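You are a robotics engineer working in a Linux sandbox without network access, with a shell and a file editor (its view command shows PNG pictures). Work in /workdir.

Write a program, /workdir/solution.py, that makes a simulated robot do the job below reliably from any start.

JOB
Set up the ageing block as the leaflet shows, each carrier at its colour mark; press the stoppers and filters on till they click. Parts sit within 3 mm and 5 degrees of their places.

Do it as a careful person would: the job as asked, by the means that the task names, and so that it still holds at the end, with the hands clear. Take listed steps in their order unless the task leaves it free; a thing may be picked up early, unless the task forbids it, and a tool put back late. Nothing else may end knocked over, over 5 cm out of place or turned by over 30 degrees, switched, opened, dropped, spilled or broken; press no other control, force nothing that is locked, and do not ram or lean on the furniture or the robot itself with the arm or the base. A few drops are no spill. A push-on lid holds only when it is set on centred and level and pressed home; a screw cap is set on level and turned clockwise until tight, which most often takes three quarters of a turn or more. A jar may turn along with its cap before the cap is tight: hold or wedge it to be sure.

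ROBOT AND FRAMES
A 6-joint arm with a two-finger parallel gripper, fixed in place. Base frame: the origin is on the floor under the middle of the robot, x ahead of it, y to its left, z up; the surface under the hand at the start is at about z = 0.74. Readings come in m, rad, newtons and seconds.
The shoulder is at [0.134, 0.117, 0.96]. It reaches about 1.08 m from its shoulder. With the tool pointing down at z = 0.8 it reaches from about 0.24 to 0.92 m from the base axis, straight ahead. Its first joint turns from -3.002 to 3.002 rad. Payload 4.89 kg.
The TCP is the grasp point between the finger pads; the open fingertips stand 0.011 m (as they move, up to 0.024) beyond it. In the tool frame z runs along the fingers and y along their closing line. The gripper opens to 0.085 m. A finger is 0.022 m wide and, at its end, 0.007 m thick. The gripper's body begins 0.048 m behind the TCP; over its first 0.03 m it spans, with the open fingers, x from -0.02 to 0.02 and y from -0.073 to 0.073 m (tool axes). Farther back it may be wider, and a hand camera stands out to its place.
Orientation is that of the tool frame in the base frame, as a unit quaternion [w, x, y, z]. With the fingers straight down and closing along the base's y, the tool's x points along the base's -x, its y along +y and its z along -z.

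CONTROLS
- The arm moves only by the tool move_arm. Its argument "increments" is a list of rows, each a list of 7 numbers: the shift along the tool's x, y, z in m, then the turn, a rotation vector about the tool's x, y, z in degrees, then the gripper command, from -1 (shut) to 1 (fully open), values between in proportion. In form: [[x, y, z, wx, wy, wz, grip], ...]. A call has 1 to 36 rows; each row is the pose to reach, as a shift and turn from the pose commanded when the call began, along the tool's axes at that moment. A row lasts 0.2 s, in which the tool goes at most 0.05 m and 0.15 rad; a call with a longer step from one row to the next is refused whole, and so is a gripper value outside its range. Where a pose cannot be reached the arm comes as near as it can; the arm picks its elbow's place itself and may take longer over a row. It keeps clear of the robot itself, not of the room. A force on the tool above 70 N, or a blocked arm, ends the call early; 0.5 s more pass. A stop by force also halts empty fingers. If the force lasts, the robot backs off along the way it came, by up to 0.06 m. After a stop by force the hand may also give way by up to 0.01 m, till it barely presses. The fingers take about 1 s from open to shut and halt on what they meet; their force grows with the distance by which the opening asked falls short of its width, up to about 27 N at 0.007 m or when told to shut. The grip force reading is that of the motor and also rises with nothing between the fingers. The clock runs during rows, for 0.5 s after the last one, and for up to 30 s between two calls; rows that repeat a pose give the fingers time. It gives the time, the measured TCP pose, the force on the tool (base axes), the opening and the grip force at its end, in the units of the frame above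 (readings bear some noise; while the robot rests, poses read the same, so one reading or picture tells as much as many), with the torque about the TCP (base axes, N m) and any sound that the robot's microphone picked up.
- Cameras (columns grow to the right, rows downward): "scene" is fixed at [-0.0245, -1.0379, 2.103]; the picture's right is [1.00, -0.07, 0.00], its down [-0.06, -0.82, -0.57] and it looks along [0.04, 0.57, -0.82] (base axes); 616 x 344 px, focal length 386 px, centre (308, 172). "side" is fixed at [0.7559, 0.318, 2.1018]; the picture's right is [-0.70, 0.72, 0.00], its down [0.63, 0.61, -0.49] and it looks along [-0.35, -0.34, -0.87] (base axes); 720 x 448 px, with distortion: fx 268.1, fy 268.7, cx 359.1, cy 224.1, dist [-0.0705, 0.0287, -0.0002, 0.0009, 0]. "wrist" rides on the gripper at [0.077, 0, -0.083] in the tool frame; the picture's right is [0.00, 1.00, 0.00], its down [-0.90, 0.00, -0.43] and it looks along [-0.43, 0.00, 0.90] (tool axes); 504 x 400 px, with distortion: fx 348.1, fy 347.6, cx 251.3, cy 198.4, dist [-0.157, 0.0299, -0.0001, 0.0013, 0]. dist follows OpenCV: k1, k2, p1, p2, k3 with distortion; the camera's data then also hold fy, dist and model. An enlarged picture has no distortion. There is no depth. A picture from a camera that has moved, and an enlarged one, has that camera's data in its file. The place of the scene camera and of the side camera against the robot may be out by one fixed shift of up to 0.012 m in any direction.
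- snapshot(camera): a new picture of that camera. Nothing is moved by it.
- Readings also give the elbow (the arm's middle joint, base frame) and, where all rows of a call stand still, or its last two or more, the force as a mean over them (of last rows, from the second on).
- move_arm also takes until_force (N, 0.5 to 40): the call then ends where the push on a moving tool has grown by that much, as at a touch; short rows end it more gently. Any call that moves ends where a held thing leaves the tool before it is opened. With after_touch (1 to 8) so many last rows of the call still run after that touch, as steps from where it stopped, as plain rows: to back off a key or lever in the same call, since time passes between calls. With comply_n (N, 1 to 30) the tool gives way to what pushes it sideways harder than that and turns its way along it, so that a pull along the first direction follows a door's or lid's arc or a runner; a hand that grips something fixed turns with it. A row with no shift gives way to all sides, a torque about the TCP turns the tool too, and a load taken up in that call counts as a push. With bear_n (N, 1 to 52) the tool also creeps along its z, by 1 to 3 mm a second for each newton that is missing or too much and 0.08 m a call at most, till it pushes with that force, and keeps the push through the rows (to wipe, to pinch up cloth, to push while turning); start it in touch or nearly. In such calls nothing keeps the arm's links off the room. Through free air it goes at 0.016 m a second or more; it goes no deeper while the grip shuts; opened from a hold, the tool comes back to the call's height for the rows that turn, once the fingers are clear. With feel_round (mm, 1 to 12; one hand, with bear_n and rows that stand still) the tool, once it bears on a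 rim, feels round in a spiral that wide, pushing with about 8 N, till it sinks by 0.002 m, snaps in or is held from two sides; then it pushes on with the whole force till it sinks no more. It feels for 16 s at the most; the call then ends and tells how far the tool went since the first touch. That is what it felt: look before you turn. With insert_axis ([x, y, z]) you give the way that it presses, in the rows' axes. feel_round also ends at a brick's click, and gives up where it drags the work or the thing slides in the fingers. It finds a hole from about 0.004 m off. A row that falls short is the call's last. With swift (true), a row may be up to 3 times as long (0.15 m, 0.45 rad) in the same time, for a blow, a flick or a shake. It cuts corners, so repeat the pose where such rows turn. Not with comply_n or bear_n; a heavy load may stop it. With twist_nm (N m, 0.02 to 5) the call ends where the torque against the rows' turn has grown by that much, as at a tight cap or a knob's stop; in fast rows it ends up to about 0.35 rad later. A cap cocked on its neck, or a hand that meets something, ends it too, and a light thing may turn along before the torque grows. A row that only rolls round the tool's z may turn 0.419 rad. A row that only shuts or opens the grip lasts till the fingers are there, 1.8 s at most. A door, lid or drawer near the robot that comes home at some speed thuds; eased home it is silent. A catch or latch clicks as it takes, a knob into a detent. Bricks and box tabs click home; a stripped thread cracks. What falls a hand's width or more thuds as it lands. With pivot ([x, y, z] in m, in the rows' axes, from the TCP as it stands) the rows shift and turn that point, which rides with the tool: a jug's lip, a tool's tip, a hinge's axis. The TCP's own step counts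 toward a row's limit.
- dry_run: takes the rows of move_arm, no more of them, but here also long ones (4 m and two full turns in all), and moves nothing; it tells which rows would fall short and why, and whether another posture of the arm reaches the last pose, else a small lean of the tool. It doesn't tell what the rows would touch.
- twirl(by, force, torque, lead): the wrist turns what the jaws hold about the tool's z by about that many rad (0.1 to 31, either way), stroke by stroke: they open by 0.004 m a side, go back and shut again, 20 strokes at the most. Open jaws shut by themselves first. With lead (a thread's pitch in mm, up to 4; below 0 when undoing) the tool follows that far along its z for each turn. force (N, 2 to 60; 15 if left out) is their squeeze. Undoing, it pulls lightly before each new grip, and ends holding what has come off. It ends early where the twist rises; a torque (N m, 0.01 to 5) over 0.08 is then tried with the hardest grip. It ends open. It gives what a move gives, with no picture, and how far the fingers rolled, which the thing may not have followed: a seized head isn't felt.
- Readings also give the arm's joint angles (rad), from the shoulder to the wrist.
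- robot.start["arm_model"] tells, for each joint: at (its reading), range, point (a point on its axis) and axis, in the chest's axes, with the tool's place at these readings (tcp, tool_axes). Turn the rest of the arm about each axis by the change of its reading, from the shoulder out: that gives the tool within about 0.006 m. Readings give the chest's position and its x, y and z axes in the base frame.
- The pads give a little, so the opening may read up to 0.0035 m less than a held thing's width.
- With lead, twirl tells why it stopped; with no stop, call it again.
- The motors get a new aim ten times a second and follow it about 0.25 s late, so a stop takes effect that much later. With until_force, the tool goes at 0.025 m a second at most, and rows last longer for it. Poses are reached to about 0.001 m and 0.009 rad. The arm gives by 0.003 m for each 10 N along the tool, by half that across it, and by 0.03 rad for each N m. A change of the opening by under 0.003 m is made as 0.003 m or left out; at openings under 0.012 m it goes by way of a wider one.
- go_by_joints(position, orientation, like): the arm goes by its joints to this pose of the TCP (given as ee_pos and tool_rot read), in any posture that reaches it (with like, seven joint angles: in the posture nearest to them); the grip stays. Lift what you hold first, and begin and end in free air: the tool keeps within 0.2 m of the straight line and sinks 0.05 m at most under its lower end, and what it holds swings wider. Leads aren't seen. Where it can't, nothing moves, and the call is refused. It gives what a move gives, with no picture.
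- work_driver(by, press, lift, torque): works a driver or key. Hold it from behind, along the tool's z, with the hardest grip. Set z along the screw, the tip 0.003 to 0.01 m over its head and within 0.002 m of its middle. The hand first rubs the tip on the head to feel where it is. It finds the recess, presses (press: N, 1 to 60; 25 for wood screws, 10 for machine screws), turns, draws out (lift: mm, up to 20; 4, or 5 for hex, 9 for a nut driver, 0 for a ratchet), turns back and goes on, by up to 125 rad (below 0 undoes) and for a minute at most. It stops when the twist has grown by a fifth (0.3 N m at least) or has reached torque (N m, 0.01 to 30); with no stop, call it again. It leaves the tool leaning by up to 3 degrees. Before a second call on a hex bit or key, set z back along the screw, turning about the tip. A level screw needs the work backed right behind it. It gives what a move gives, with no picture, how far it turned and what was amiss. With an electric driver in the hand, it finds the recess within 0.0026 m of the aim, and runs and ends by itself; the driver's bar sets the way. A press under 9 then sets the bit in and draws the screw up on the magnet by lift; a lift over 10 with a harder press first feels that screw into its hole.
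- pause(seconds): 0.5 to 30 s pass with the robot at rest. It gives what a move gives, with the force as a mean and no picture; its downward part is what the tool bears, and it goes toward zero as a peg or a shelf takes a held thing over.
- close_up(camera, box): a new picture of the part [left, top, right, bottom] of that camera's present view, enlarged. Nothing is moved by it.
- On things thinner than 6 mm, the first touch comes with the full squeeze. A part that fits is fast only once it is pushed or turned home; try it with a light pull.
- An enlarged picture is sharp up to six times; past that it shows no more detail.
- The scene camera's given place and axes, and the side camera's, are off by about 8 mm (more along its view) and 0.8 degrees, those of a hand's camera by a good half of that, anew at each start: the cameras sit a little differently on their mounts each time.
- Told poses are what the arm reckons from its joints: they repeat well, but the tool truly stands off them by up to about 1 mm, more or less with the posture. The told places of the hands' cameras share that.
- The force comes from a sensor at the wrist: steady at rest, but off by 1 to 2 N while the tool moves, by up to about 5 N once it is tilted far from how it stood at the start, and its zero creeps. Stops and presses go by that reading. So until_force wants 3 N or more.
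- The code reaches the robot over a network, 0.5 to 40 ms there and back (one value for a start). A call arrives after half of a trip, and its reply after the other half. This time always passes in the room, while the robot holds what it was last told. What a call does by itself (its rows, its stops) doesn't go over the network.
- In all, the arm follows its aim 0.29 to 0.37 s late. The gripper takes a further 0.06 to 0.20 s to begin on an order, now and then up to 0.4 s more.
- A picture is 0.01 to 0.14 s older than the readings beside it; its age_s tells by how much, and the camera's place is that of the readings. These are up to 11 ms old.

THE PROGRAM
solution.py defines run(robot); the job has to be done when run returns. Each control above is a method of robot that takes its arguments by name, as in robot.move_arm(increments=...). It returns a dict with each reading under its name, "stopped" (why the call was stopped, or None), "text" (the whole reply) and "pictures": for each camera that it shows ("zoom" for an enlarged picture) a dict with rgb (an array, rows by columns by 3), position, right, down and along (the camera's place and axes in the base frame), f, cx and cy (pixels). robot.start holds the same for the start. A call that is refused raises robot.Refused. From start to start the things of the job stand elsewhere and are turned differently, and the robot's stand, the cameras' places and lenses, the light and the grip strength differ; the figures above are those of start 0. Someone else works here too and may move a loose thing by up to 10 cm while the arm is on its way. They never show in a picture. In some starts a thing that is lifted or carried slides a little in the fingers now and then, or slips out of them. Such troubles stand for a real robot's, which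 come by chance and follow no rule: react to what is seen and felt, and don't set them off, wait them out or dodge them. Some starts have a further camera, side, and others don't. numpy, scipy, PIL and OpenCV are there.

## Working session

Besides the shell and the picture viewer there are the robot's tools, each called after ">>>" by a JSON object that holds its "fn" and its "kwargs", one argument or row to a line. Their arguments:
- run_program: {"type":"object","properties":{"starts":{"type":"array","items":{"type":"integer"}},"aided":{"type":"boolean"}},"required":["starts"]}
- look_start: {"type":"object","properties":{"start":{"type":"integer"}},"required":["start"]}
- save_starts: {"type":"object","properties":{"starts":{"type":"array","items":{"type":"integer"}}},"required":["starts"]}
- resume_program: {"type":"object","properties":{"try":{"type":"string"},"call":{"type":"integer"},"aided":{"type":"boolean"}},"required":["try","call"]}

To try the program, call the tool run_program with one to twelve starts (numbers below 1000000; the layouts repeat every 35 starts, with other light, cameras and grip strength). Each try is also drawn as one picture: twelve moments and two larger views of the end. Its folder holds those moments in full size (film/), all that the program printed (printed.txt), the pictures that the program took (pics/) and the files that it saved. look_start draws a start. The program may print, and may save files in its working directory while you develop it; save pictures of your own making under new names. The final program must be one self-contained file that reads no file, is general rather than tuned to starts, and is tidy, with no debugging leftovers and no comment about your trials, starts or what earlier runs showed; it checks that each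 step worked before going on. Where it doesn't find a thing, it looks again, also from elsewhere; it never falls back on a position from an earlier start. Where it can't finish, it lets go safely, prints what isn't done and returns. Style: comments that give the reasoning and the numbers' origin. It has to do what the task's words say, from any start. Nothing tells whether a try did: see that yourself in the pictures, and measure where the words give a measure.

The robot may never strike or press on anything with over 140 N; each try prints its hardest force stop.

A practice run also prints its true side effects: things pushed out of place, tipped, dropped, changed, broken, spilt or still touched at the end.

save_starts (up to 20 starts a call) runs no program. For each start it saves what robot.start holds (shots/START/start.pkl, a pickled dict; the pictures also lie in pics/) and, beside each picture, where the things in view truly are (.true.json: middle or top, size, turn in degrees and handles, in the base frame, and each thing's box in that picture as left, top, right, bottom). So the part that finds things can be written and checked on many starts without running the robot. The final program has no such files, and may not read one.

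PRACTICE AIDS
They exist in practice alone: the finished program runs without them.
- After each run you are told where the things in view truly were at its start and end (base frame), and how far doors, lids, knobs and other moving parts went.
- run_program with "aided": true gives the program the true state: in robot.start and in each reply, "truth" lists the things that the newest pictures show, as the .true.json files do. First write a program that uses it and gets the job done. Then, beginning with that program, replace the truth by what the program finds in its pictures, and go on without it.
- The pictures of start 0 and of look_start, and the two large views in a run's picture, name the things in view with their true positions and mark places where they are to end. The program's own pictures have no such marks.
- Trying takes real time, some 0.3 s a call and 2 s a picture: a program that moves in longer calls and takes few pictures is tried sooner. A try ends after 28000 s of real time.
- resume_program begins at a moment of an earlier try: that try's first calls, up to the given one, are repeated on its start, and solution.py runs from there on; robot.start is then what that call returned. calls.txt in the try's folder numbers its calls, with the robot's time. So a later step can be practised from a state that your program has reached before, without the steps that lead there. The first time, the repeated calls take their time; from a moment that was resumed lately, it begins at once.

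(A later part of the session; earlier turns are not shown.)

>>> {"fn": "run_program", "kwargs": {
  "starts": [1,3,4,5,6,7,8,9,10,11,12,13],
  "aided": true
}}

```text
start 1: the program ran to its end; ended at 127 s after 100 calls; force stops 0; side effects: none; picture: runs/009_start1/film.png
truly, at the start (base frame, m): ageing block middle [0.816, -0.118, 0.768], turned -90.0 degrees; ageing tube middle [0.912, 0.044, 0.795], turned 18.0 degrees; specimen carrier middle [0.815, -0.367, 0.823], turned -90.0 degrees; ageing tube middle [0.699, 0.013, 0.795], turned -156.0 degrees; specimen carrier middle [0.815, -0.437, 0.823], turned -90.0 degrees; ageing tube middle [0.684, -0.178, 0.795], turned 92.0 degrees; specimen carrier middle [0.815, -0.297, 0.823], turned -90.0 degrees; dial thermometer middle [0.639, -0.301, 0.749], turned 171.0 degrees; bored stopper middle [0.654, 0.078, 0.754], turned -165.0 degrees; air filter middle [0.725, -0.513, 0.76], turned -137.0 degrees; bored stopper middle [0.642, 0.244, 0.754], turned 118.0 degrees; air filter middle [0.641, -0.447, 0.752], turned -65.0 degrees; bored stopper middle [0.69, -0.08, 0.754], turned 20.0 degrees; air filter middle [0.779, -0.523, 0.76], turned 68.0 degrees; tube board middle [0.77, 0.162, 0.759], turned -90.0 degrees
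truly, at the end (base frame, m): ageing block middle [0.816, -0.118, 0.768], turned -90.0 degrees; ageing tube middle [0.912, 0.044, 0.795], turned 18.0 degrees; specimen carrier middle [0.815, -0.367, 0.823], turned -90.0 degrees; ageing tube middle [0.699, 0.013, 0.795], turned -156.0 degrees; specimen carrier middle [0.815, -0.437, 0.823], turned -90.0 degrees; ageing tube middle [0.684, -0.178, 0.795], turned 92.0 degrees; specimen carrier middle [0.815, -0.297, 0.823], turned -90.0 degrees; dial thermometer middle [0.639, -0.301, 0.749], turned 171.0 degrees; bored stopper middle [0.654, 0.078, 0.754], turned -165.0 degrees; air filter middle [0.725, -0.513, 0.76], turned -137.0 degrees; bored stopper middle [0.642, 0.244, 0.754], turned 118.0 degrees; air filter middle [0.641, -0.447, 0.752], turned -65.0 degrees; bored stopper middle [0.69, -0.08, 0.754], turned 20.0 degrees; air filter middle [0.779, -0.523, 0.76], turned 68.0 degrees; brown kit box right lid wing middle [0.682, 0.427, 0.741], turned to 0.0 degrees (shut 90.0, open 0.0); brown kit box lid flap middle [0.79, 0.327, 0.741], turned to 0.0 degrees (shut 90.0, open 0.0)
truly, parts that move: brown kit box right lid wing turns from 90 (shut) to 0 (open) degrees: 0 at the start, 0 to 0 on the way, 0 at the end; brown kit box lid turns from 90 (shut) to 0 (open) degrees: 0 at the start, 0 to 0 on the way, 0 at the end; brown kit box lid flap turns from 90 (shut) to 0 (open) degrees: 0 at the start, 0 to 0 on the way, 0 at the end
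13 7 [ 0.8165 -0.1168  0.796 ] [  1.6   0.8  -1.    1.8   2.8 -10.8] 66

start 3: the program ran to its end; ended at 131 s after 102 calls; force stops 0; side effects: none; picture: runs/009_start3/film.png
truly, at the start (base frame, m): ageing block middle [0.738, -0.254, 0.768], turned -81.0 degrees; ageing tube middle [0.8, 0.043, 0.782], turned -94.0 degrees; specimen carrier middle [0.7, -0.533, 0.823], turned -87.0 degrees; ageing tube middle [0.548, 0.041, 0.795], turned -175.0 degrees; specimen carrier middle [0.704, -0.603, 0.823], turned -87.0 degrees; ageing tube middle [0.518, -0.062, 0.756], turned 90.0 degrees; specimen carrier middle [0.696, -0.464, 0.823], turned -87.0 degrees; dial thermometer middle [0.619, -0.521, 0.757], turned -77.0 degrees; bored stopper middle [0.643, 0.069, 0.762], turned 48.0 degrees; air filter middle [0.593, -0.692, 0.76], turned 174.0 degrees; bored stopper middle [0.602, -0.218, 0.754], turned 26.0 degrees; air filter middle [0.783, -0.693, 0.752], turned 169.0 degrees; bored stopper middle [0.627, -0.002, 0.762], turned 105.0 degrees; air filter middle [0.791, -0.488, 0.752], turned -59.0 degrees; brown kit box right lid wing middle [0.582, 0.277, 0.741], turned to 0.0 degrees (shut 90.0, open 0.0); brown kit box lid flap middle [0.69, 0.177, 0.741], turned to 0.0 degrees (shut 90.0, open 0.0)
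truly, at the end (base frame, m): ageing block middle [0.738, -0.254, 0.768], turned -81.0 degrees; ageing tube middle [0.8, 0.043, 0.782], turned -94.0 degrees; specimen carrier middle [0.7, -0.533, 0.823], turned -87.0 degrees; ageing tube middle [0.548, 0.041, 0.795], turned -175.0 degrees; specimen carrier middle [0.704, -0.603, 0.823], turned -87.0 degrees; ageing tube middle [0.518, -0.062, 0.756], turned 90.0 degrees; specimen carrier middle [0.696, -0.464, 0.823], turned -87.0 degrees; dial thermometer middle [0.619, -0.521, 0.757], turned -77.0 degrees; bored stopper middle [0.643, 0.069, 0.762], turned 48.0 degrees; air filter middle [0.593, -0.692, 0.76], turned 174.0 degrees; bored stopper middle [0.602, -0.218, 0.754], turned 26.0 degrees; air filter middle [0.783, -0.693, 0.752], turned 169.0 degrees; bored stopper middle [0.627, -0.002, 0.762], turned 105.0 degrees; air filter middle [0.791, -0.488, 0.752], turned -59.0 degrees; brown kit box lid flap middle [0.69, 0.177, 0.741], turned to 0.0 degrees (shut 90.0, open 0.0); tube board middle [0.67, 0.012, 0.759], turned -90.0 degrees
truly, parts that move: brown kit box right lid wing turns from 90 (shut) to 0 (open) degrees: 0 at the start, 0 to 0 on the way, 0 at the end; brown kit box lid flap turns from 90 (shut) to 0 (open) degrees: 0 at the start, 0 to 0 on the way, 0 at the end; brown kit box left lid wing turns from 90 (shut) to 0 (open) degrees: 0 at the start, 0 to 0 on the way, 0 at the end; brown kit box lid turns from 90 (shut) to 0 (open) degrees: 0 at the start, 0 to 0 on the way, 0 at the end
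13 7 [ 0.7375 -0.2532  0.7973] [-1.5  0.1  2.7 -0.3 -6.3 -0.5] 75

start 4: the program ran to its end; ended at 128 s after 100 calls; force stops 0; side effects: none; picture: runs/009_start4/film.png
truly, at the start (base frame, m): ageing block middle [0.757, 0.198, 0.768], turned -92.0 degrees; ageing tube middle [0.625, 0.223, 0.795], turned -34.0 degrees; specimen carrier middle [0.715, -0.067, 0.823], turned -90.0 degrees; ageing tube middle [0.594, 0.281, 0.795], turned 3.0 degrees; specimen carrier middle [0.715, -0.137, 0.823], turned -90.0 degrees; ageing tube middle [0.558, 0.343, 0.795], turned -124.0 degrees; specimen carrier middle [0.715, 0.003, 0.823], turned -90.0 degrees; dial thermometer middle [0.53, -0.064, 0.749], turned 15.0 degrees; bored stopper middle [0.792, 0.427, 0.754], turned -153.0 degrees; air filter middle [0.845, -0.212, 0.752], turned -160.0 degrees; bored stopper middle [0.664, 0.541, 0.762], turned 32.0 degrees; air filter middle [0.554, -0.17, 0.752], turned 173.0 degrees; bored stopper middle [0.628, 0.083, 0.754], turned -81.0 degrees; air filter middle [0.856, -0.111, 0.752], turned -49.0 degrees; carrier board middle [0.67, -0.097, 0.759], turned -90.0 degrees; blue plug middle [0.606, -0.301, 0.746], turned 1.0 degrees
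truly, at the end (base frame, m): ageing block middle [0.757, 0.198, 0.768], turned -92.0 degrees; ageing tube middle [0.625, 0.223, 0.795], turned -34.0 degrees; specimen carrier middle [0.715, -0.067, 0.823], turned -90.0 degrees; ageing tube middle [0.594, 0.281, 0.795], turned 3.0 degrees; specimen carrier middle [0.715, -0.137, 0.823], turned -90.0 degrees; ageing tube middle [0.558, 0.343, 0.795], turned -124.0 degrees; specimen carrier middle [0.715, 0.003, 0.823], turned -90.0 degrees; dial thermometer middle [0.53, -0.064, 0.749], turned 15.0 degrees; bored stopper middle [0.792, 0.427, 0.754], turned -153.0 degrees; air filter middle [0.845, -0.212, 0.752], turned -160.0 degrees; bored stopper middle [0.664, 0.541, 0.762], turned 32.0 degrees; air filter middle [0.554, -0.17, 0.752], turned 173.0 degrees; bored stopper middle [0.628, 0.083, 0.754], turned -81.0 degrees; air filter middle [0.856, -0.111, 0.752], turned -49.0 degrees; tube board middle [0.67, 0.462, 0.759], turned -90.0 degrees; brown kit box lid flap middle [0.69, 0.627, 0.741], turned to 0.0 degrees (shut 90.0, open 0.0)
truly, parts that move: brown kit box right lid wing turns from 90 (shut) to 0 (open) degrees: 0 at the start, 0 to 0 on the way, 0 at the end; brown kit box lid flap turns from 90 (shut) to 0 (open) degrees: 0 at the start, 0 to 0 on the way, 0 at the end
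13 7 [0.7577 0.1984 0.797 ] [-2.  -0.3  7.5  2.1  5.  -0.2] 67

start 5: the program ran to its end; ended at 138 s after 104 calls; force stops 0; side effects: none; picture: runs/009_start5/film.png
truly, at the start (base frame, m): ageing block middle [0.669, -0.058, 0.768], turned -91.0 degrees; ageing tube middle [0.715, 0.281, 0.803], turned 124.0 degrees; specimen carrier middle [0.739, -0.312, 0.823], turned -82.0 degrees; ageing tube middle [0.843, 0.155, 0.795], turned 80.0 degrees; specimen carrier middle [0.749, -0.382, 0.823], turned -82.0 degrees; ageing tube middle [0.806, 0.025, 0.795], turned 2.0 degrees; specimen carrier middle [0.729, -0.243, 0.823], turned -82.0 degrees; dial thermometer middle [0.902, -0.384, 0.749], turned 2.0 degrees; bored stopper middle [0.593, 0.14, 0.754], turned 151.0 degrees; air filter middle [0.833, -0.359, 0.752], turned -18.0 degrees; bored stopper middle [0.714, 0.207, 0.762], turned -172.0 degrees; air filter middle [0.577, -0.473, 0.752], turned -147.0 degrees; bored stopper middle [0.609, 0.251, 0.754], turned -163.0 degrees; air filter middle [0.85, -0.306, 0.752], turned -153.0 degrees; carrier board middle [0.698, -0.348, 0.759], turned -82.0 degrees
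truly, at the end (base frame, m): ageing block middle [0.669, -0.058, 0.768], turned -91.0 degrees; ageing tube middle [0.715, 0.281, 0.803], turned 124.0 degrees; specimen carrier middle [0.739, -0.312, 0.823], turned -82.0 degrees; ageing tube middle [0.843, 0.155, 0.795], turned 80.0 degrees; specimen carrier middle [0.749, -0.382, 0.823], turned -82.0 degrees; ageing tube middle [0.806, 0.025, 0.795], turned 2.0 degrees; specimen carrier middle [0.729, -0.243, 0.823], turned -82.0 degrees; dial thermometer middle [0.902, -0.384, 0.749], turned 2.0 degrees; bored stopper middle [0.593, 0.14, 0.754], turned 151.0 degrees; air filter middle [0.833, -0.359, 0.752], turned -18.0 degrees; bored stopper middle [0.714, 0.207, 0.762], turned -172.0 degrees; bored stopper middle [0.609, 0.251, 0.754], turned -163.0 degrees; air filter middle [0.85, -0.306, 0.752], turned -153.0 degrees; tube board middle [0.72, 0.212, 0.759], turned -90.0 degrees; brown kit box right lid wing middle [0.632, 0.477, 0.741], turned to 0.0 degrees (shut 90.0, open 0.0); brown kit box lid flap middle [0.74, 0.377, 0.741], turned to 0.0 degrees (shut 90.0, open 0.0)
truly, parts that move: brown kit box lid flap turns from 90 (shut) to 0 (open) degrees: 0 at the start, 0 to 0 on the way, 0 at the end; brown kit box right lid wing turns from 90 (shut) to 0 (open) degrees: 0 at the start, 0 to 0 on the way, 0 at the end; brown kit box lid turns from 90 (shut) to 0 (open) degrees: 0 at the start, 0 to 0 on the way, 0 at the end
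13 7 [ 0.6684 -0.0575  0.7974] [-0.2  3.8 -3.2  8.5  2.5 -0.5] 73

start 6: the program ran to its end; ended at 128 s after 100 calls; force stops 0; side effects: none; picture: runs/009_start6/film.png
truly, at the start (base frame, m): ageing block middle [0.791, 0.152, 0.768], turned -177.0 degrees; ageing tube middle [0.887, 0.418, 0.795], turned -33.0 degrees; specimen carrier middle [0.797, -0.057, 0.823], turned -99.0 degrees; ageing tube middle [0.774, 0.458, 0.803], turned -113.0 degrees; specimen carrier middle [0.786, -0.126, 0.823], turned -99.0 degrees; ageing tube middle [0.846, 0.303, 0.795], turned -126.0 degrees; specimen carrier middle [0.807, 0.012, 0.823], turned -99.0 degrees; dial thermometer middle [0.649, -0.211, 0.749], turned 34.0 degrees; bored stopper middle [0.665, 0.256, 0.754], turned 8.0 degrees; air filter middle [0.904, -0.062, 0.752], turned -72.0 degrees; bored stopper middle [0.658, 0.402, 0.754], turned 16.0 degrees; air filter middle [0.757, -0.016, 0.76], turned 167.0 degrees; bored stopper middle [0.701, 0.471, 0.762], turned 107.0 degrees; air filter middle [0.666, -0.059, 0.76], turned -9.0 degrees; carrier board middle [0.748, -0.08, 0.759], turned -99.0 degrees
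truly, at the end (base frame, m): ageing block middle [0.791, 0.152, 0.768], turned -177.0 degrees; ageing tube middle [0.887, 0.418, 0.795], turned -33.0 degrees; specimen carrier middle [0.797, -0.057, 0.823], turned -99.0 degrees; ageing tube middle [0.774, 0.458, 0.803], turned -113.0 degrees; specimen carrier middle [0.786, -0.126, 0.823], turned -99.0 degrees; ageing tube middle [0.846, 0.303, 0.795], turned -126.0 degrees; specimen carrier middle [0.807, 0.012, 0.823], turned -99.0 degrees; dial thermometer middle [0.649, -0.211, 0.749], turned 34.0 degrees; bored stopper middle [0.665, 0.256, 0.754], turned 8.0 degrees; air filter middle [0.904, -0.062, 0.752], turned -72.0 degrees; bored stopper middle [0.658, 0.402, 0.754], turned 16.0 degrees; air filter middle [0.757, -0.016, 0.76], turned 167.0 degrees; bored stopper middle [0.701, 0.471, 0.762], turned 107.0 degrees; air filter middle [0.666, -0.059, 0.76], turned -9.0 degrees; tube board middle [0.77, 0.462, 0.759], turned -90.0 degrees; brown kit box lid flap middle [0.79, 0.627, 0.741], turned to 0.0 degrees (shut 90.0, open 0.0)
truly, parts that move: brown kit box right lid wing turns from 90 (shut) to 0 (open) degrees: 0 at the start, 0 to 0 on the way, 0 at the end; brown kit box lid flap turns from 90 (shut) to 0 (open) degrees: 0 at the start, 0 to 0 on the way, 0 at the end
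13 7 [0.7902 0.1515 0.7973] [ 1.3  2.5 -3.   2.3 -3.   5.6] 65

start 7: the program ran to its end; ended at 123 s after 100 calls; force stops 0; side effects: none; picture: runs/009_start7/film.png
truly, at the start (base frame, m): ageing block middle [0.689, -0.261, 0.768], turned -179.0 degrees; ageing tube middle [0.818, 0.044, 0.756], turned 106.0 degrees; specimen carrier middle [0.721, -0.479, 0.823], turned -90.0 degrees; ageing tube middle [0.892, 0.003, 0.755], turned 94.0 degrees; specimen carrier middle [0.721, -0.549, 0.823], turned -90.0 degrees; ageing tube middle [0.649, -0.017, 0.803], turned -166.0 degrees; specimen carrier middle [0.721, -0.409, 0.823], turned -90.0 degrees; dial thermometer middle [0.567, -0.414, 0.753], turned -118.0 degrees; bored stopper middle [0.644, 0.053, 0.762], turned 95.0 degrees; air filter middle [0.801, -0.397, 0.752], turned -139.0 degrees; bored stopper middle [0.653, -0.143, 0.754], turned -71.0 degrees; air filter middle [0.512, -0.456, 0.751], turned 134.0 degrees; bored stopper middle [0.555, -0.135, 0.754], turned -104.0 degrees; air filter middle [0.592, -0.633, 0.76], turned 40.0 degrees; tube board middle [0.662, 0.065, 0.759], turned -92.0 degrees; brown kit box lid flap middle [0.69, 0.227, 0.741], turned to 0.0 degrees (shut 90.0, open 0.0)
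truly, at the end (base frame, m): ageing block middle [0.689, -0.261, 0.768], turned -179.0 degrees; ageing tube middle [0.818, 0.044, 0.756], turned 106.0 degrees; specimen carrier middle [0.721, -0.479, 0.823], turned -90.0 degrees; ageing tube middle [0.892, 0.003, 0.755], turned 94.0 degrees; specimen carrier middle [0.721, -0.549, 0.823], turned -90.0 degrees; ageing tube middle [0.649, -0.017, 0.803], turned -166.0 degrees; specimen carrier middle [0.721, -0.409, 0.823], turned -90.0 degrees; dial thermometer middle [0.567, -0.414, 0.753], turned -118.0 degrees; bored stopper middle [0.644, 0.053, 0.762], turned 95.0 degrees; air filter middle [0.801, -0.397, 0.752], turned -139.0 degrees; bored stopper middle [0.653, -0.143, 0.754], turned -71.0 degrees; air filter middle [0.512, -0.456, 0.751], turned 134.0 degrees; bored stopper middle [0.555, -0.135, 0.754], turned -104.0 degrees; air filter middle [0.592, -0.633, 0.76], turned 40.0 degrees; tube board middle [0.662, 0.065, 0.759], turned -92.0 degrees; brown kit box lid flap middle [0.69, 0.227, 0.741], turned to 0.0 degrees (shut 90.0, open 0.0)
truly, parts that move: brown kit box lid flap turns from 90 (shut) to 0 (open) degrees: 0 at the start, 0 to 0 on the way, 0 at the end
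13 7 [ 0.6884 -0.2597  0.797 ] [0.5 2.9 4.2 0.3 3.  3.2] 74

start 8: the program ran to its end; ended at 124 s after 100 calls; force stops 0; side effects: none; picture: runs/009_start8/film.png
truly, at the start (base frame, m): ageing block middle [0.442, -0.53, 0.768], turned -140.0 degrees; ageing tube middle [0.609, -0.43, 0.795], turned 116.0 degrees; specimen carrier middle [0.246, -0.694, 0.823], turned -135.0 degrees; ageing tube middle [0.535, -0.314, 0.803], turned 66.0 degrees; specimen carrier middle [0.197, -0.744, 0.823], turned -135.0 degrees; ageing tube middle [0.478, -0.203, 0.795], turned 6.0 degrees; specimen carrier middle [0.296, -0.645, 0.823], turned -135.0 degrees; dial thermometer middle [0.301, -0.76, 0.749], turned -7.0 degrees; bored stopper middle [0.602, -0.217, 0.762], turned 140.0 degrees; air filter middle [0.323, -0.851, 0.752], turned -129.0 degrees; bored stopper middle [0.451, -0.337, 0.757], turned -65.0 degrees; air filter middle [0.074, -0.765, 0.751], turned -26.0 degrees; bored stopper middle [0.275, -0.516, 0.754], turned -65.0 degrees; air filter middle [0.369, -0.707, 0.752], turned 95.0 degrees; carrier board middle [0.193, -0.684, 0.759], turned -135.0 degrees; ageing leaflet middle [0.574, -0.694, 0.873], turned -135.0 degrees
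truly, at the end (base frame, m): ageing block middle [0.442, -0.53, 0.768], turned -140.0 degrees; ageing tube middle [0.609, -0.43, 0.795], turned 116.0 degrees; specimen carrier middle [0.246, -0.694, 0.823], turned -135.0 degrees; ageing tube middle [0.535, -0.314, 0.803], turned 66.0 degrees; specimen carrier middle [0.197, -0.744, 0.823], turned -135.0 degrees; ageing tube middle [0.478, -0.203, 0.795], turned 6.0 degrees; specimen carrier middle [0.296, -0.645, 0.823], turned -135.0 degrees; dial thermometer middle [0.301, -0.76, 0.749], turned -7.0 degrees; bored stopper middle [0.602, -0.217, 0.762], turned 140.0 degrees; air filter middle [0.323, -0.851, 0.752], turned -129.0 degrees; bored stopper middle [0.451, -0.337, 0.757], turned -65.0 degrees; air filter middle [0.074, -0.765, 0.751], turned -26.0 degrees; bored stopper middle [0.275, -0.516, 0.754], turned -65.0 degrees; air filter middle [0.369, -0.707, 0.752], turned 95.0 degrees; tube board middle [0.584, -0.281, 0.759], turned -131.0 degrees; brown kit box lid flap middle [0.719, -0.186, 0.741], turned to 0.0 degrees (shut 90.0, open 0.0)
truly, parts that move: brown kit box lid turns from 90 (shut) to 0 (open) degrees: 0 at the start, 0 to 0 on the way, 0 at the end; brown kit box lid flap turns from 90 (shut) to 0 (open) degrees: 0 at the start, 0 to 0 on the way, 0 at the end; brown kit box right lid wing turns from 90 (shut) to 0 (open) degrees: 0 at the start, 0 to 0 on the way, 0 at the end
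13 7 [ 0.4417 -0.5293  0.7975] [ 1.3  4.6 -3.9  0.9  3.3  2. ] 67

start 9: the program ran to its end; ended at 131 s after 102 calls; force stops 0; side effects: none; picture: runs/009_start9/film.png
truly, at the start (base frame, m): ageing block middle [0.824, -0.207, 0.768], turned -91.0 degrees; ageing tube middle [0.8, 0.148, 0.803], turned -86.0 degrees; specimen carrier middle [0.815, -0.467, 0.823], turned -90.0 degrees; ageing tube middle [0.686, 0.121, 0.803], turned 2.0 degrees; specimen carrier middle [0.815, -0.537, 0.823], turned -90.0 degrees; ageing tube middle [0.705, -0.145, 0.795], turned 107.0 degrees; specimen carrier middle [0.815, -0.397, 0.823], turned -90.0 degrees; dial thermometer middle [0.939, -0.597, 0.749], turned -65.0 degrees; bored stopper middle [0.945, -0.008, 0.754], turned -6.0 degrees; air filter middle [0.648, -0.444, 0.752], turned -14.0 degrees; bored stopper middle [0.889, 0.0, 0.754], turned -4.0 degrees; air filter middle [0.772, -0.414, 0.76], turned -31.0 degrees; bored stopper middle [0.683, -0.083, 0.754], turned 110.0 degrees; air filter middle [0.721, -0.534, 0.76], turned 8.0 degrees; brown kit box right lid wing middle [0.682, 0.327, 0.741], turned to 0.0 degrees (shut 90.0, open 0.0); tube board middle [0.76, 0.075, 0.759], turned -86.0 degrees
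truly, at the end (base frame, m): ageing block middle [0.824, -0.207, 0.768], turned -91.0 degrees; ageing tube middle [0.8, 0.148, 0.803], turned -86.0 degrees; specimen carrier middle [0.815, -0.467, 0.823], turned -90.0 degrees; ageing tube middle [0.686, 0.121, 0.803], turned 2.0 degrees; specimen carrier middle [0.815, -0.537, 0.823], turned -90.0 degrees; ageing tube middle [0.705, -0.145, 0.795], turned 107.0 degrees; specimen carrier middle [0.815, -0.397, 0.823], turned -90.0 degrees; dial thermometer middle [0.939, -0.597, 0.749], turned -65.0 degrees; bored stopper middle [0.945, -0.008, 0.754], turned -6.0 degrees; air filter middle [0.648, -0.444, 0.752], turned -14.0 degrees; bored stopper middle [0.889, 0.0, 0.754], turned -4.0 degrees; air filter middle [0.772, -0.414, 0.76], turned -31.0 degrees; bored stopper middle [0.683, -0.083, 0.754], turned 110.0 degrees; air filter middle [0.721, -0.534, 0.76], turned 8.0 degrees; brown kit box lid flap middle [0.79, 0.227, 0.741], turned to 0.0 degrees (shut 90.0, open 0.0); tube board middle [0.76, 0.075, 0.759], turned -86.0 degrees
truly, parts that move: brown kit box right lid wing turns from 90 (shut) to 0 (open) degrees: 0 at the start, 0 to 0 on the way, 0 at the end; brown kit box lid turns from 90 (shut) to 0 (open) degrees: 0 at the start, 0 to 0 on the way, 0 at the end; brown kit box lid flap turns from 90 (shut) to 0 (open) degrees: 0 at the start, 0 to 0 on the way, 0 at the end
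13 7 [ 0.8236 -0.2074  0.7972] [3.5 2.7 0.8 8.8 6.9 3.9] 69

start 10: the program ran to its end; ended at 123 s after 100 calls; force stops 0; side effects: none; picture: runs/009_start10/film.png
truly, at the start (base frame, m): ageing block middle [0.731, -0.26, 0.768], turned -176.0 degrees; ageing tube middle [0.766, 0.145, 0.803], turned -88.0 degrees; specimen carrier middle [0.754, -0.475, 0.823], turned -96.0 degrees; ageing tube middle [0.772, -0.119, 0.795], turned 173.0 degrees; specimen carrier middle [0.746, -0.544, 0.823], turned -96.0 degrees; ageing tube middle [0.608, -0.062, 0.795], turned 143.0 degrees; specimen carrier middle [0.761, -0.405, 0.823], turned -96.0 degrees; dial thermometer middle [0.648, -0.55, 0.757], turned -145.0 degrees; bored stopper middle [0.64, -0.151, 0.754], turned -45.0 degrees; air filter middle [0.875, -0.52, 0.752], turned 148.0 degrees; bored stopper middle [0.832, 0.037, 0.756], turned 102.0 degrees; air filter middle [0.682, -0.376, 0.76], turned 116.0 degrees; bored stopper middle [0.711, -0.107, 0.754], turned 27.0 degrees; air filter middle [0.851, -0.4, 0.752], turned 100.0 degrees
truly, at the end (base frame, m): ageing block middle [0.731, -0.26, 0.768], turned -176.0 degrees; ageing tube middle [0.766, 0.145, 0.803], turned -88.0 degrees; specimen carrier middle [0.754, -0.475, 0.823], turned -96.0 degrees; ageing tube middle [0.772, -0.119, 0.795], turned 173.0 degrees; specimen carrier middle [0.746, -0.544, 0.823], turned -96.0 degrees; ageing tube middle [0.608, -0.062, 0.795], turned 143.0 degrees; specimen carrier middle [0.761, -0.405, 0.823], turned -96.0 degrees; dial thermometer middle [0.648, -0.55, 0.757], turned -145.0 degrees; bored stopper middle [0.64, -0.151, 0.754], turned -45.0 degrees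; air filter middle [0.875, -0.52, 0.752], turned 148.0 degrees; bored stopper middle [0.832, 0.037, 0.756], turned 102.0 degrees; air filter middle [0.682, -0.376, 0.76], turned 116.0 degrees; bored stopper middle [0.711, -0.107, 0.754], turned 27.0 degrees; air filter middle [0.851, -0.4, 0.752], turned 100.0 degrees; brown kit box lid flap middle [0.74, 0.227, 0.741], turned to 0.0 degrees (shut 90.0, open 0.0); tube board middle [0.724, 0.074, 0.759], turned -88.0 degrees
truly, parts that move: brown kit box lid flap turns from 90 (shut) to 0 (open) degrees: 0 at the start, 0 to 0 on the way, 0 at the end; brown kit box lid turns from 90 (shut) to 0 (open) degrees: 0 at the start, 0 to 0 on the way, 0 at the end; brown kit box right lid wing turns from 90 (shut) to 0 (open) degrees: 0 at the start, 0 to 0 on the way, 0 at the end
13 7 [ 0.7317 -0.2598  0.7967] [ 2.9  2.3 -6.2  7.4 10.5  2.1] 65

start 11: the program ran to its end; ended at 125 s after 100 calls; force stops 0; side effects: none; picture: runs/009_start11/film.png
truly, at the start (base frame, m): ageing block middle [0.773, -0.242, 0.768], turned -90.0 degrees; ageing tube middle [0.608, 0.015, 0.795], turned -106.0 degrees; specimen carrier middle [0.765, -0.517, 0.823], turned -90.0 degrees; ageing tube middle [0.849, -0.047, 0.795], turned -105.0 degrees; specimen carrier middle [0.765, -0.587, 0.823], turned -90.0 degrees; ageing tube middle [0.651, -0.284, 0.795], turned 156.0 degrees; specimen carrier middle [0.765, -0.447, 0.823], turned -90.0 degrees; dial thermometer middle [0.919, -0.546, 0.749], turned -53.0 degrees; bored stopper middle [0.822, 0.047, 0.754], turned 2.0 degrees; air filter middle [0.852, -0.425, 0.752], turned 76.0 degrees; bored stopper middle [0.634, -0.187, 0.754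], turned 12.0 degrees; air filter middle [0.6, -0.505, 0.752], turned -168.0 degrees; bored stopper middle [0.723, -0.054, 0.762], turned -112.0 degrees; air filter middle [0.706, -0.65, 0.76], turned 14.0 degrees
truly, at the end (base frame, m): ageing block middle [0.773, -0.242, 0.768], turned -90.0 degrees; ageing tube middle [0.608, 0.015, 0.795], turned -106.0 degrees; specimen carrier middle [0.765, -0.517, 0.823], turned -90.0 degrees; ageing tube middle [0.849, -0.047, 0.795], turned -105.0 degrees; specimen carrier middle [0.765, -0.587, 0.823], turned -90.0 degrees; ageing tube middle [0.651, -0.284, 0.795], turned 156.0 degrees; specimen carrier middle [0.765, -0.447, 0.823], turned -90.0 degrees; dial thermometer middle [0.919, -0.546, 0.749], turned -53.0 degrees; bored stopper middle [0.822, 0.047, 0.754], turned 2.0 degrees; air filter middle [0.852, -0.425, 0.752], turned 76.0 degrees; bored stopper middle [0.634, -0.187, 0.754], turned 12.0 degrees; bored stopper middle [0.723, -0.054, 0.762], turned -112.0 degrees; air filter middle [0.706, -0.65, 0.76], turned 14.0 degrees; tube board middle [0.72, 0.012, 0.759], turned -90.0 degrees; brown kit box lid flap middle [0.74, 0.177, 0.741], turned to 0.0 degrees (shut 90.0, open 0.0); blue lab shirt middle [0.968, 0.079, 0.786], its own corners (two of the hem, then the upper outer ends) [[1.067, 0.036, 0.742], [1.035, 0.055, 0.741], [1.065, 0.119, 0.771], [1.064, 0.105, 0.744]], the middle of its top edge [0.91, 0.1, 0.819], 13% lying open
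truly, parts that move: brown kit box lid turns from 90 (shut) to 0 (open) degrees: 0 at the start, 0 to 0 on the way, 0 at the end; brown kit box back wall turns from 90 (shut) to 0 (open) degrees: -0 at the start, -0 to -0 on the way, -0 at the end; brown kit box left lid wing turns from 90 (shut) to 0 (open) degrees: 0 at the start, 0 to 0 on the way, 0 at the end; brown kit box lid flap turns from 90 (shut) to 0 (open) degrees: 0 at the start, 0 to 0 on the way, 0 at the end; brown kit box right lid wing turns from 90 (shut) to 0 (open) degrees: 0 at the start, 0 to 0 on the way, 0 at the end; brown kit box right back ear turns from 90 (shut) to 0 (open) degrees: 0 at the start, 0 to 0 on the way, 0 at the end
13 7 [ 0.7713 -0.2427  0.7972] [ 0.2 -0.9 -0.1  7.7  7.3  2. ] 74

start 12: the program ran to its end; ended at 131 s after 104 calls; force stops 0; side effects: none; picture: runs/009_start12/film.png
truly, at the start (base frame, m): ageing block middle [0.845, -0.152, 0.768], turned -89.0 degrees; ageing tube middle [0.708, 0.169, 0.803], turned 177.0 degrees; specimen carrier middle [0.789, -0.411, 0.823], turned -90.0 degrees; ageing tube middle [0.744, -0.045, 0.795], turned -3.0 degrees; specimen carrier middle [0.789, -0.481, 0.823], turned -90.0 degrees; ageing tube middle [0.698, -0.183, 0.795], turned -101.0 degrees; specimen carrier middle [0.789, -0.341, 0.823], turned -90.0 degrees; dial thermometer middle [0.898, -0.614, 0.749], turned -8.0 degrees; bored stopper middle [0.668, -0.048, 0.754], turned -78.0 degrees; air filter middle [0.798, -0.584, 0.752], turned 59.0 degrees; bored stopper middle [0.932, 0.022, 0.754], turned -87.0 degrees; air filter middle [0.649, -0.608, 0.752], turned -117.0 degrees; bored stopper middle [0.631, 0.011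, 0.754], turned -3.0 degrees; air filter middle [0.894, -0.421, 0.752], turned 42.0 degrees
truly, at the end (base frame, m): ageing block middle [0.845, -0.152, 0.768], turned -89.0 degrees; ageing tube middle [0.708, 0.169, 0.803], turned 177.0 degrees; specimen carrier middle [0.789, -0.411, 0.823], turned -90.0 degrees; ageing tube middle [0.744, -0.045, 0.795], turned -3.0 degrees; specimen carrier middle [0.789, -0.481, 0.823], turned -90.0 degrees; ageing tube middle [0.698, -0.183, 0.795], turned -101.0 degrees; specimen carrier middle [0.789, -0.341, 0.823], turned -90.0 degrees; dial thermometer middle [0.898, -0.614, 0.749], turned -8.0 degrees; bored stopper middle [0.668, -0.048, 0.754], turned -78.0 degrees; air filter middle [0.798, -0.584, 0.752], turned 59.0 degrees; bored stopper middle [0.932, 0.022, 0.754], turned -87.0 degrees; air filter middle [0.649, -0.608, 0.752], turned -117.0 degrees; bored stopper middle [0.631, 0.011, 0.754], turned -3.0 degrees; air filter middle [0.894, -0.421, 0.752], turned 42.0 degrees; tube board middle [0.77, 0.112, 0.759], turned -90.0 degrees; brown kit box lid flap middle [0.79, 0.277, 0.741], turned to 0.0 degrees (shut 90.0, open 0.0)
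truly, parts that move: brown kit box right lid wing turns from 90 (shut) to 0 (open) degrees: 0 at the start, 0 to 0 on the way, 0 at the end; brown kit box lid turns from 90 (shut) to 0 (open) degrees: 0 at the start, 0 to 0 on the way, 0 at the end; brown kit box lid flap turns from 90 (shut) to 0 (open) degrees: 0 at the start, 0 to 0 on the way, 0 at the end
13 7 [ 0.846  -0.1529  0.7963] [ 5.   2.6 -1.5  1.1 -3.7  0.3] 81

start 13: the program ran to its end; ended at 128 s after 100 calls; force stops 0; side effects: none; picture: runs/009_start13/film.png
truly, at the start (base frame, m): ageing block middle [0.433, 0.551, 0.768], turned -174.0 degrees; ageing tube middle [0.169, 0.58, 0.795], turned -86.0 degrees; specimen carrier middle [0.649, 0.394, 0.823], turned -48.0 degrees; ageing tube middle [0.175, 0.785, 0.803], turned -1.0 degrees; specimen carrier middle [0.695, 0.342, 0.823], turned -48.0 degrees; ageing tube middle [0.143, 0.643, 0.795], turned -58.0 degrees; specimen carrier middle [0.602, 0.446, 0.823], turned -48.0 degrees; dial thermometer middle [0.564, 0.305, 0.753], turned 166.0 degrees; bored stopper middle [0.094, 0.717, 0.754], turned 148.0 degrees; air filter middle [0.793, 0.453, 0.752], turned 20.0 degrees; bored stopper middle [0.214, 0.722, 0.762], turned -48.0 degrees; air filter middle [0.445, 0.323, 0.752], turned -104.0 degrees; bored stopper middle [0.246, 0.679, 0.762], turned 143.0 degrees; air filter middle [0.721, 0.476, 0.752], turned -49.0 degrees
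truly, at the end (base frame, m): ageing block middle [0.433, 0.551, 0.768], turned -174.0 degrees; ageing tube middle [0.169, 0.58, 0.795], turned -86.0 degrees; specimen carrier middle [0.649, 0.394, 0.823], turned -48.0 degrees; ageing tube middle [0.175, 0.785, 0.803], turned -1.0 degrees; specimen carrier middle [0.695, 0.342, 0.823], turned -48.0 degrees; ageing tube middle [0.143, 0.643, 0.795], turned -58.0 degrees; specimen carrier middle [0.602, 0.446, 0.823], turned -48.0 degrees; dial thermometer middle [0.564, 0.305, 0.753], turned 166.0 degrees; bored stopper middle [0.094, 0.717, 0.754], turned 148.0 degrees; air filter middle [0.793, 0.453, 0.752], turned 20.0 degrees; bored stopper middle [0.214, 0.722, 0.762], turned -48.0 degrees; air filter middle [0.445, 0.323, 0.752], turned -104.0 degrees; bored stopper middle [0.246, 0.679, 0.762], turned 143.0 degrees; air filter middle [0.721, 0.476, 0.752], turned -49.0 degrees; brown kit box right lid wing middle [-0.032, 0.855, 0.741], turned to 0.0 degrees (shut 90.0, open 0.0); brown kit box lid flap middle [0.115, 0.861, 0.741], turned to 0.0 degrees (shut 90.0, open 0.0)
truly, parts that move: brown kit box right lid wing turns from 90 (shut) to 0 (open) degrees: 0 at the start, 0 to 0 on the way, 0 at the end; brown kit box lid flap turns from 90 (shut) to 0 (open) degrees: 0 at the start, 0 to 0 on the way, 0 at the end
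13 7 [0.433  0.5525 0.7968] [-3.   1.8 -4.3  5.4 -1.6  7.2] 73
```

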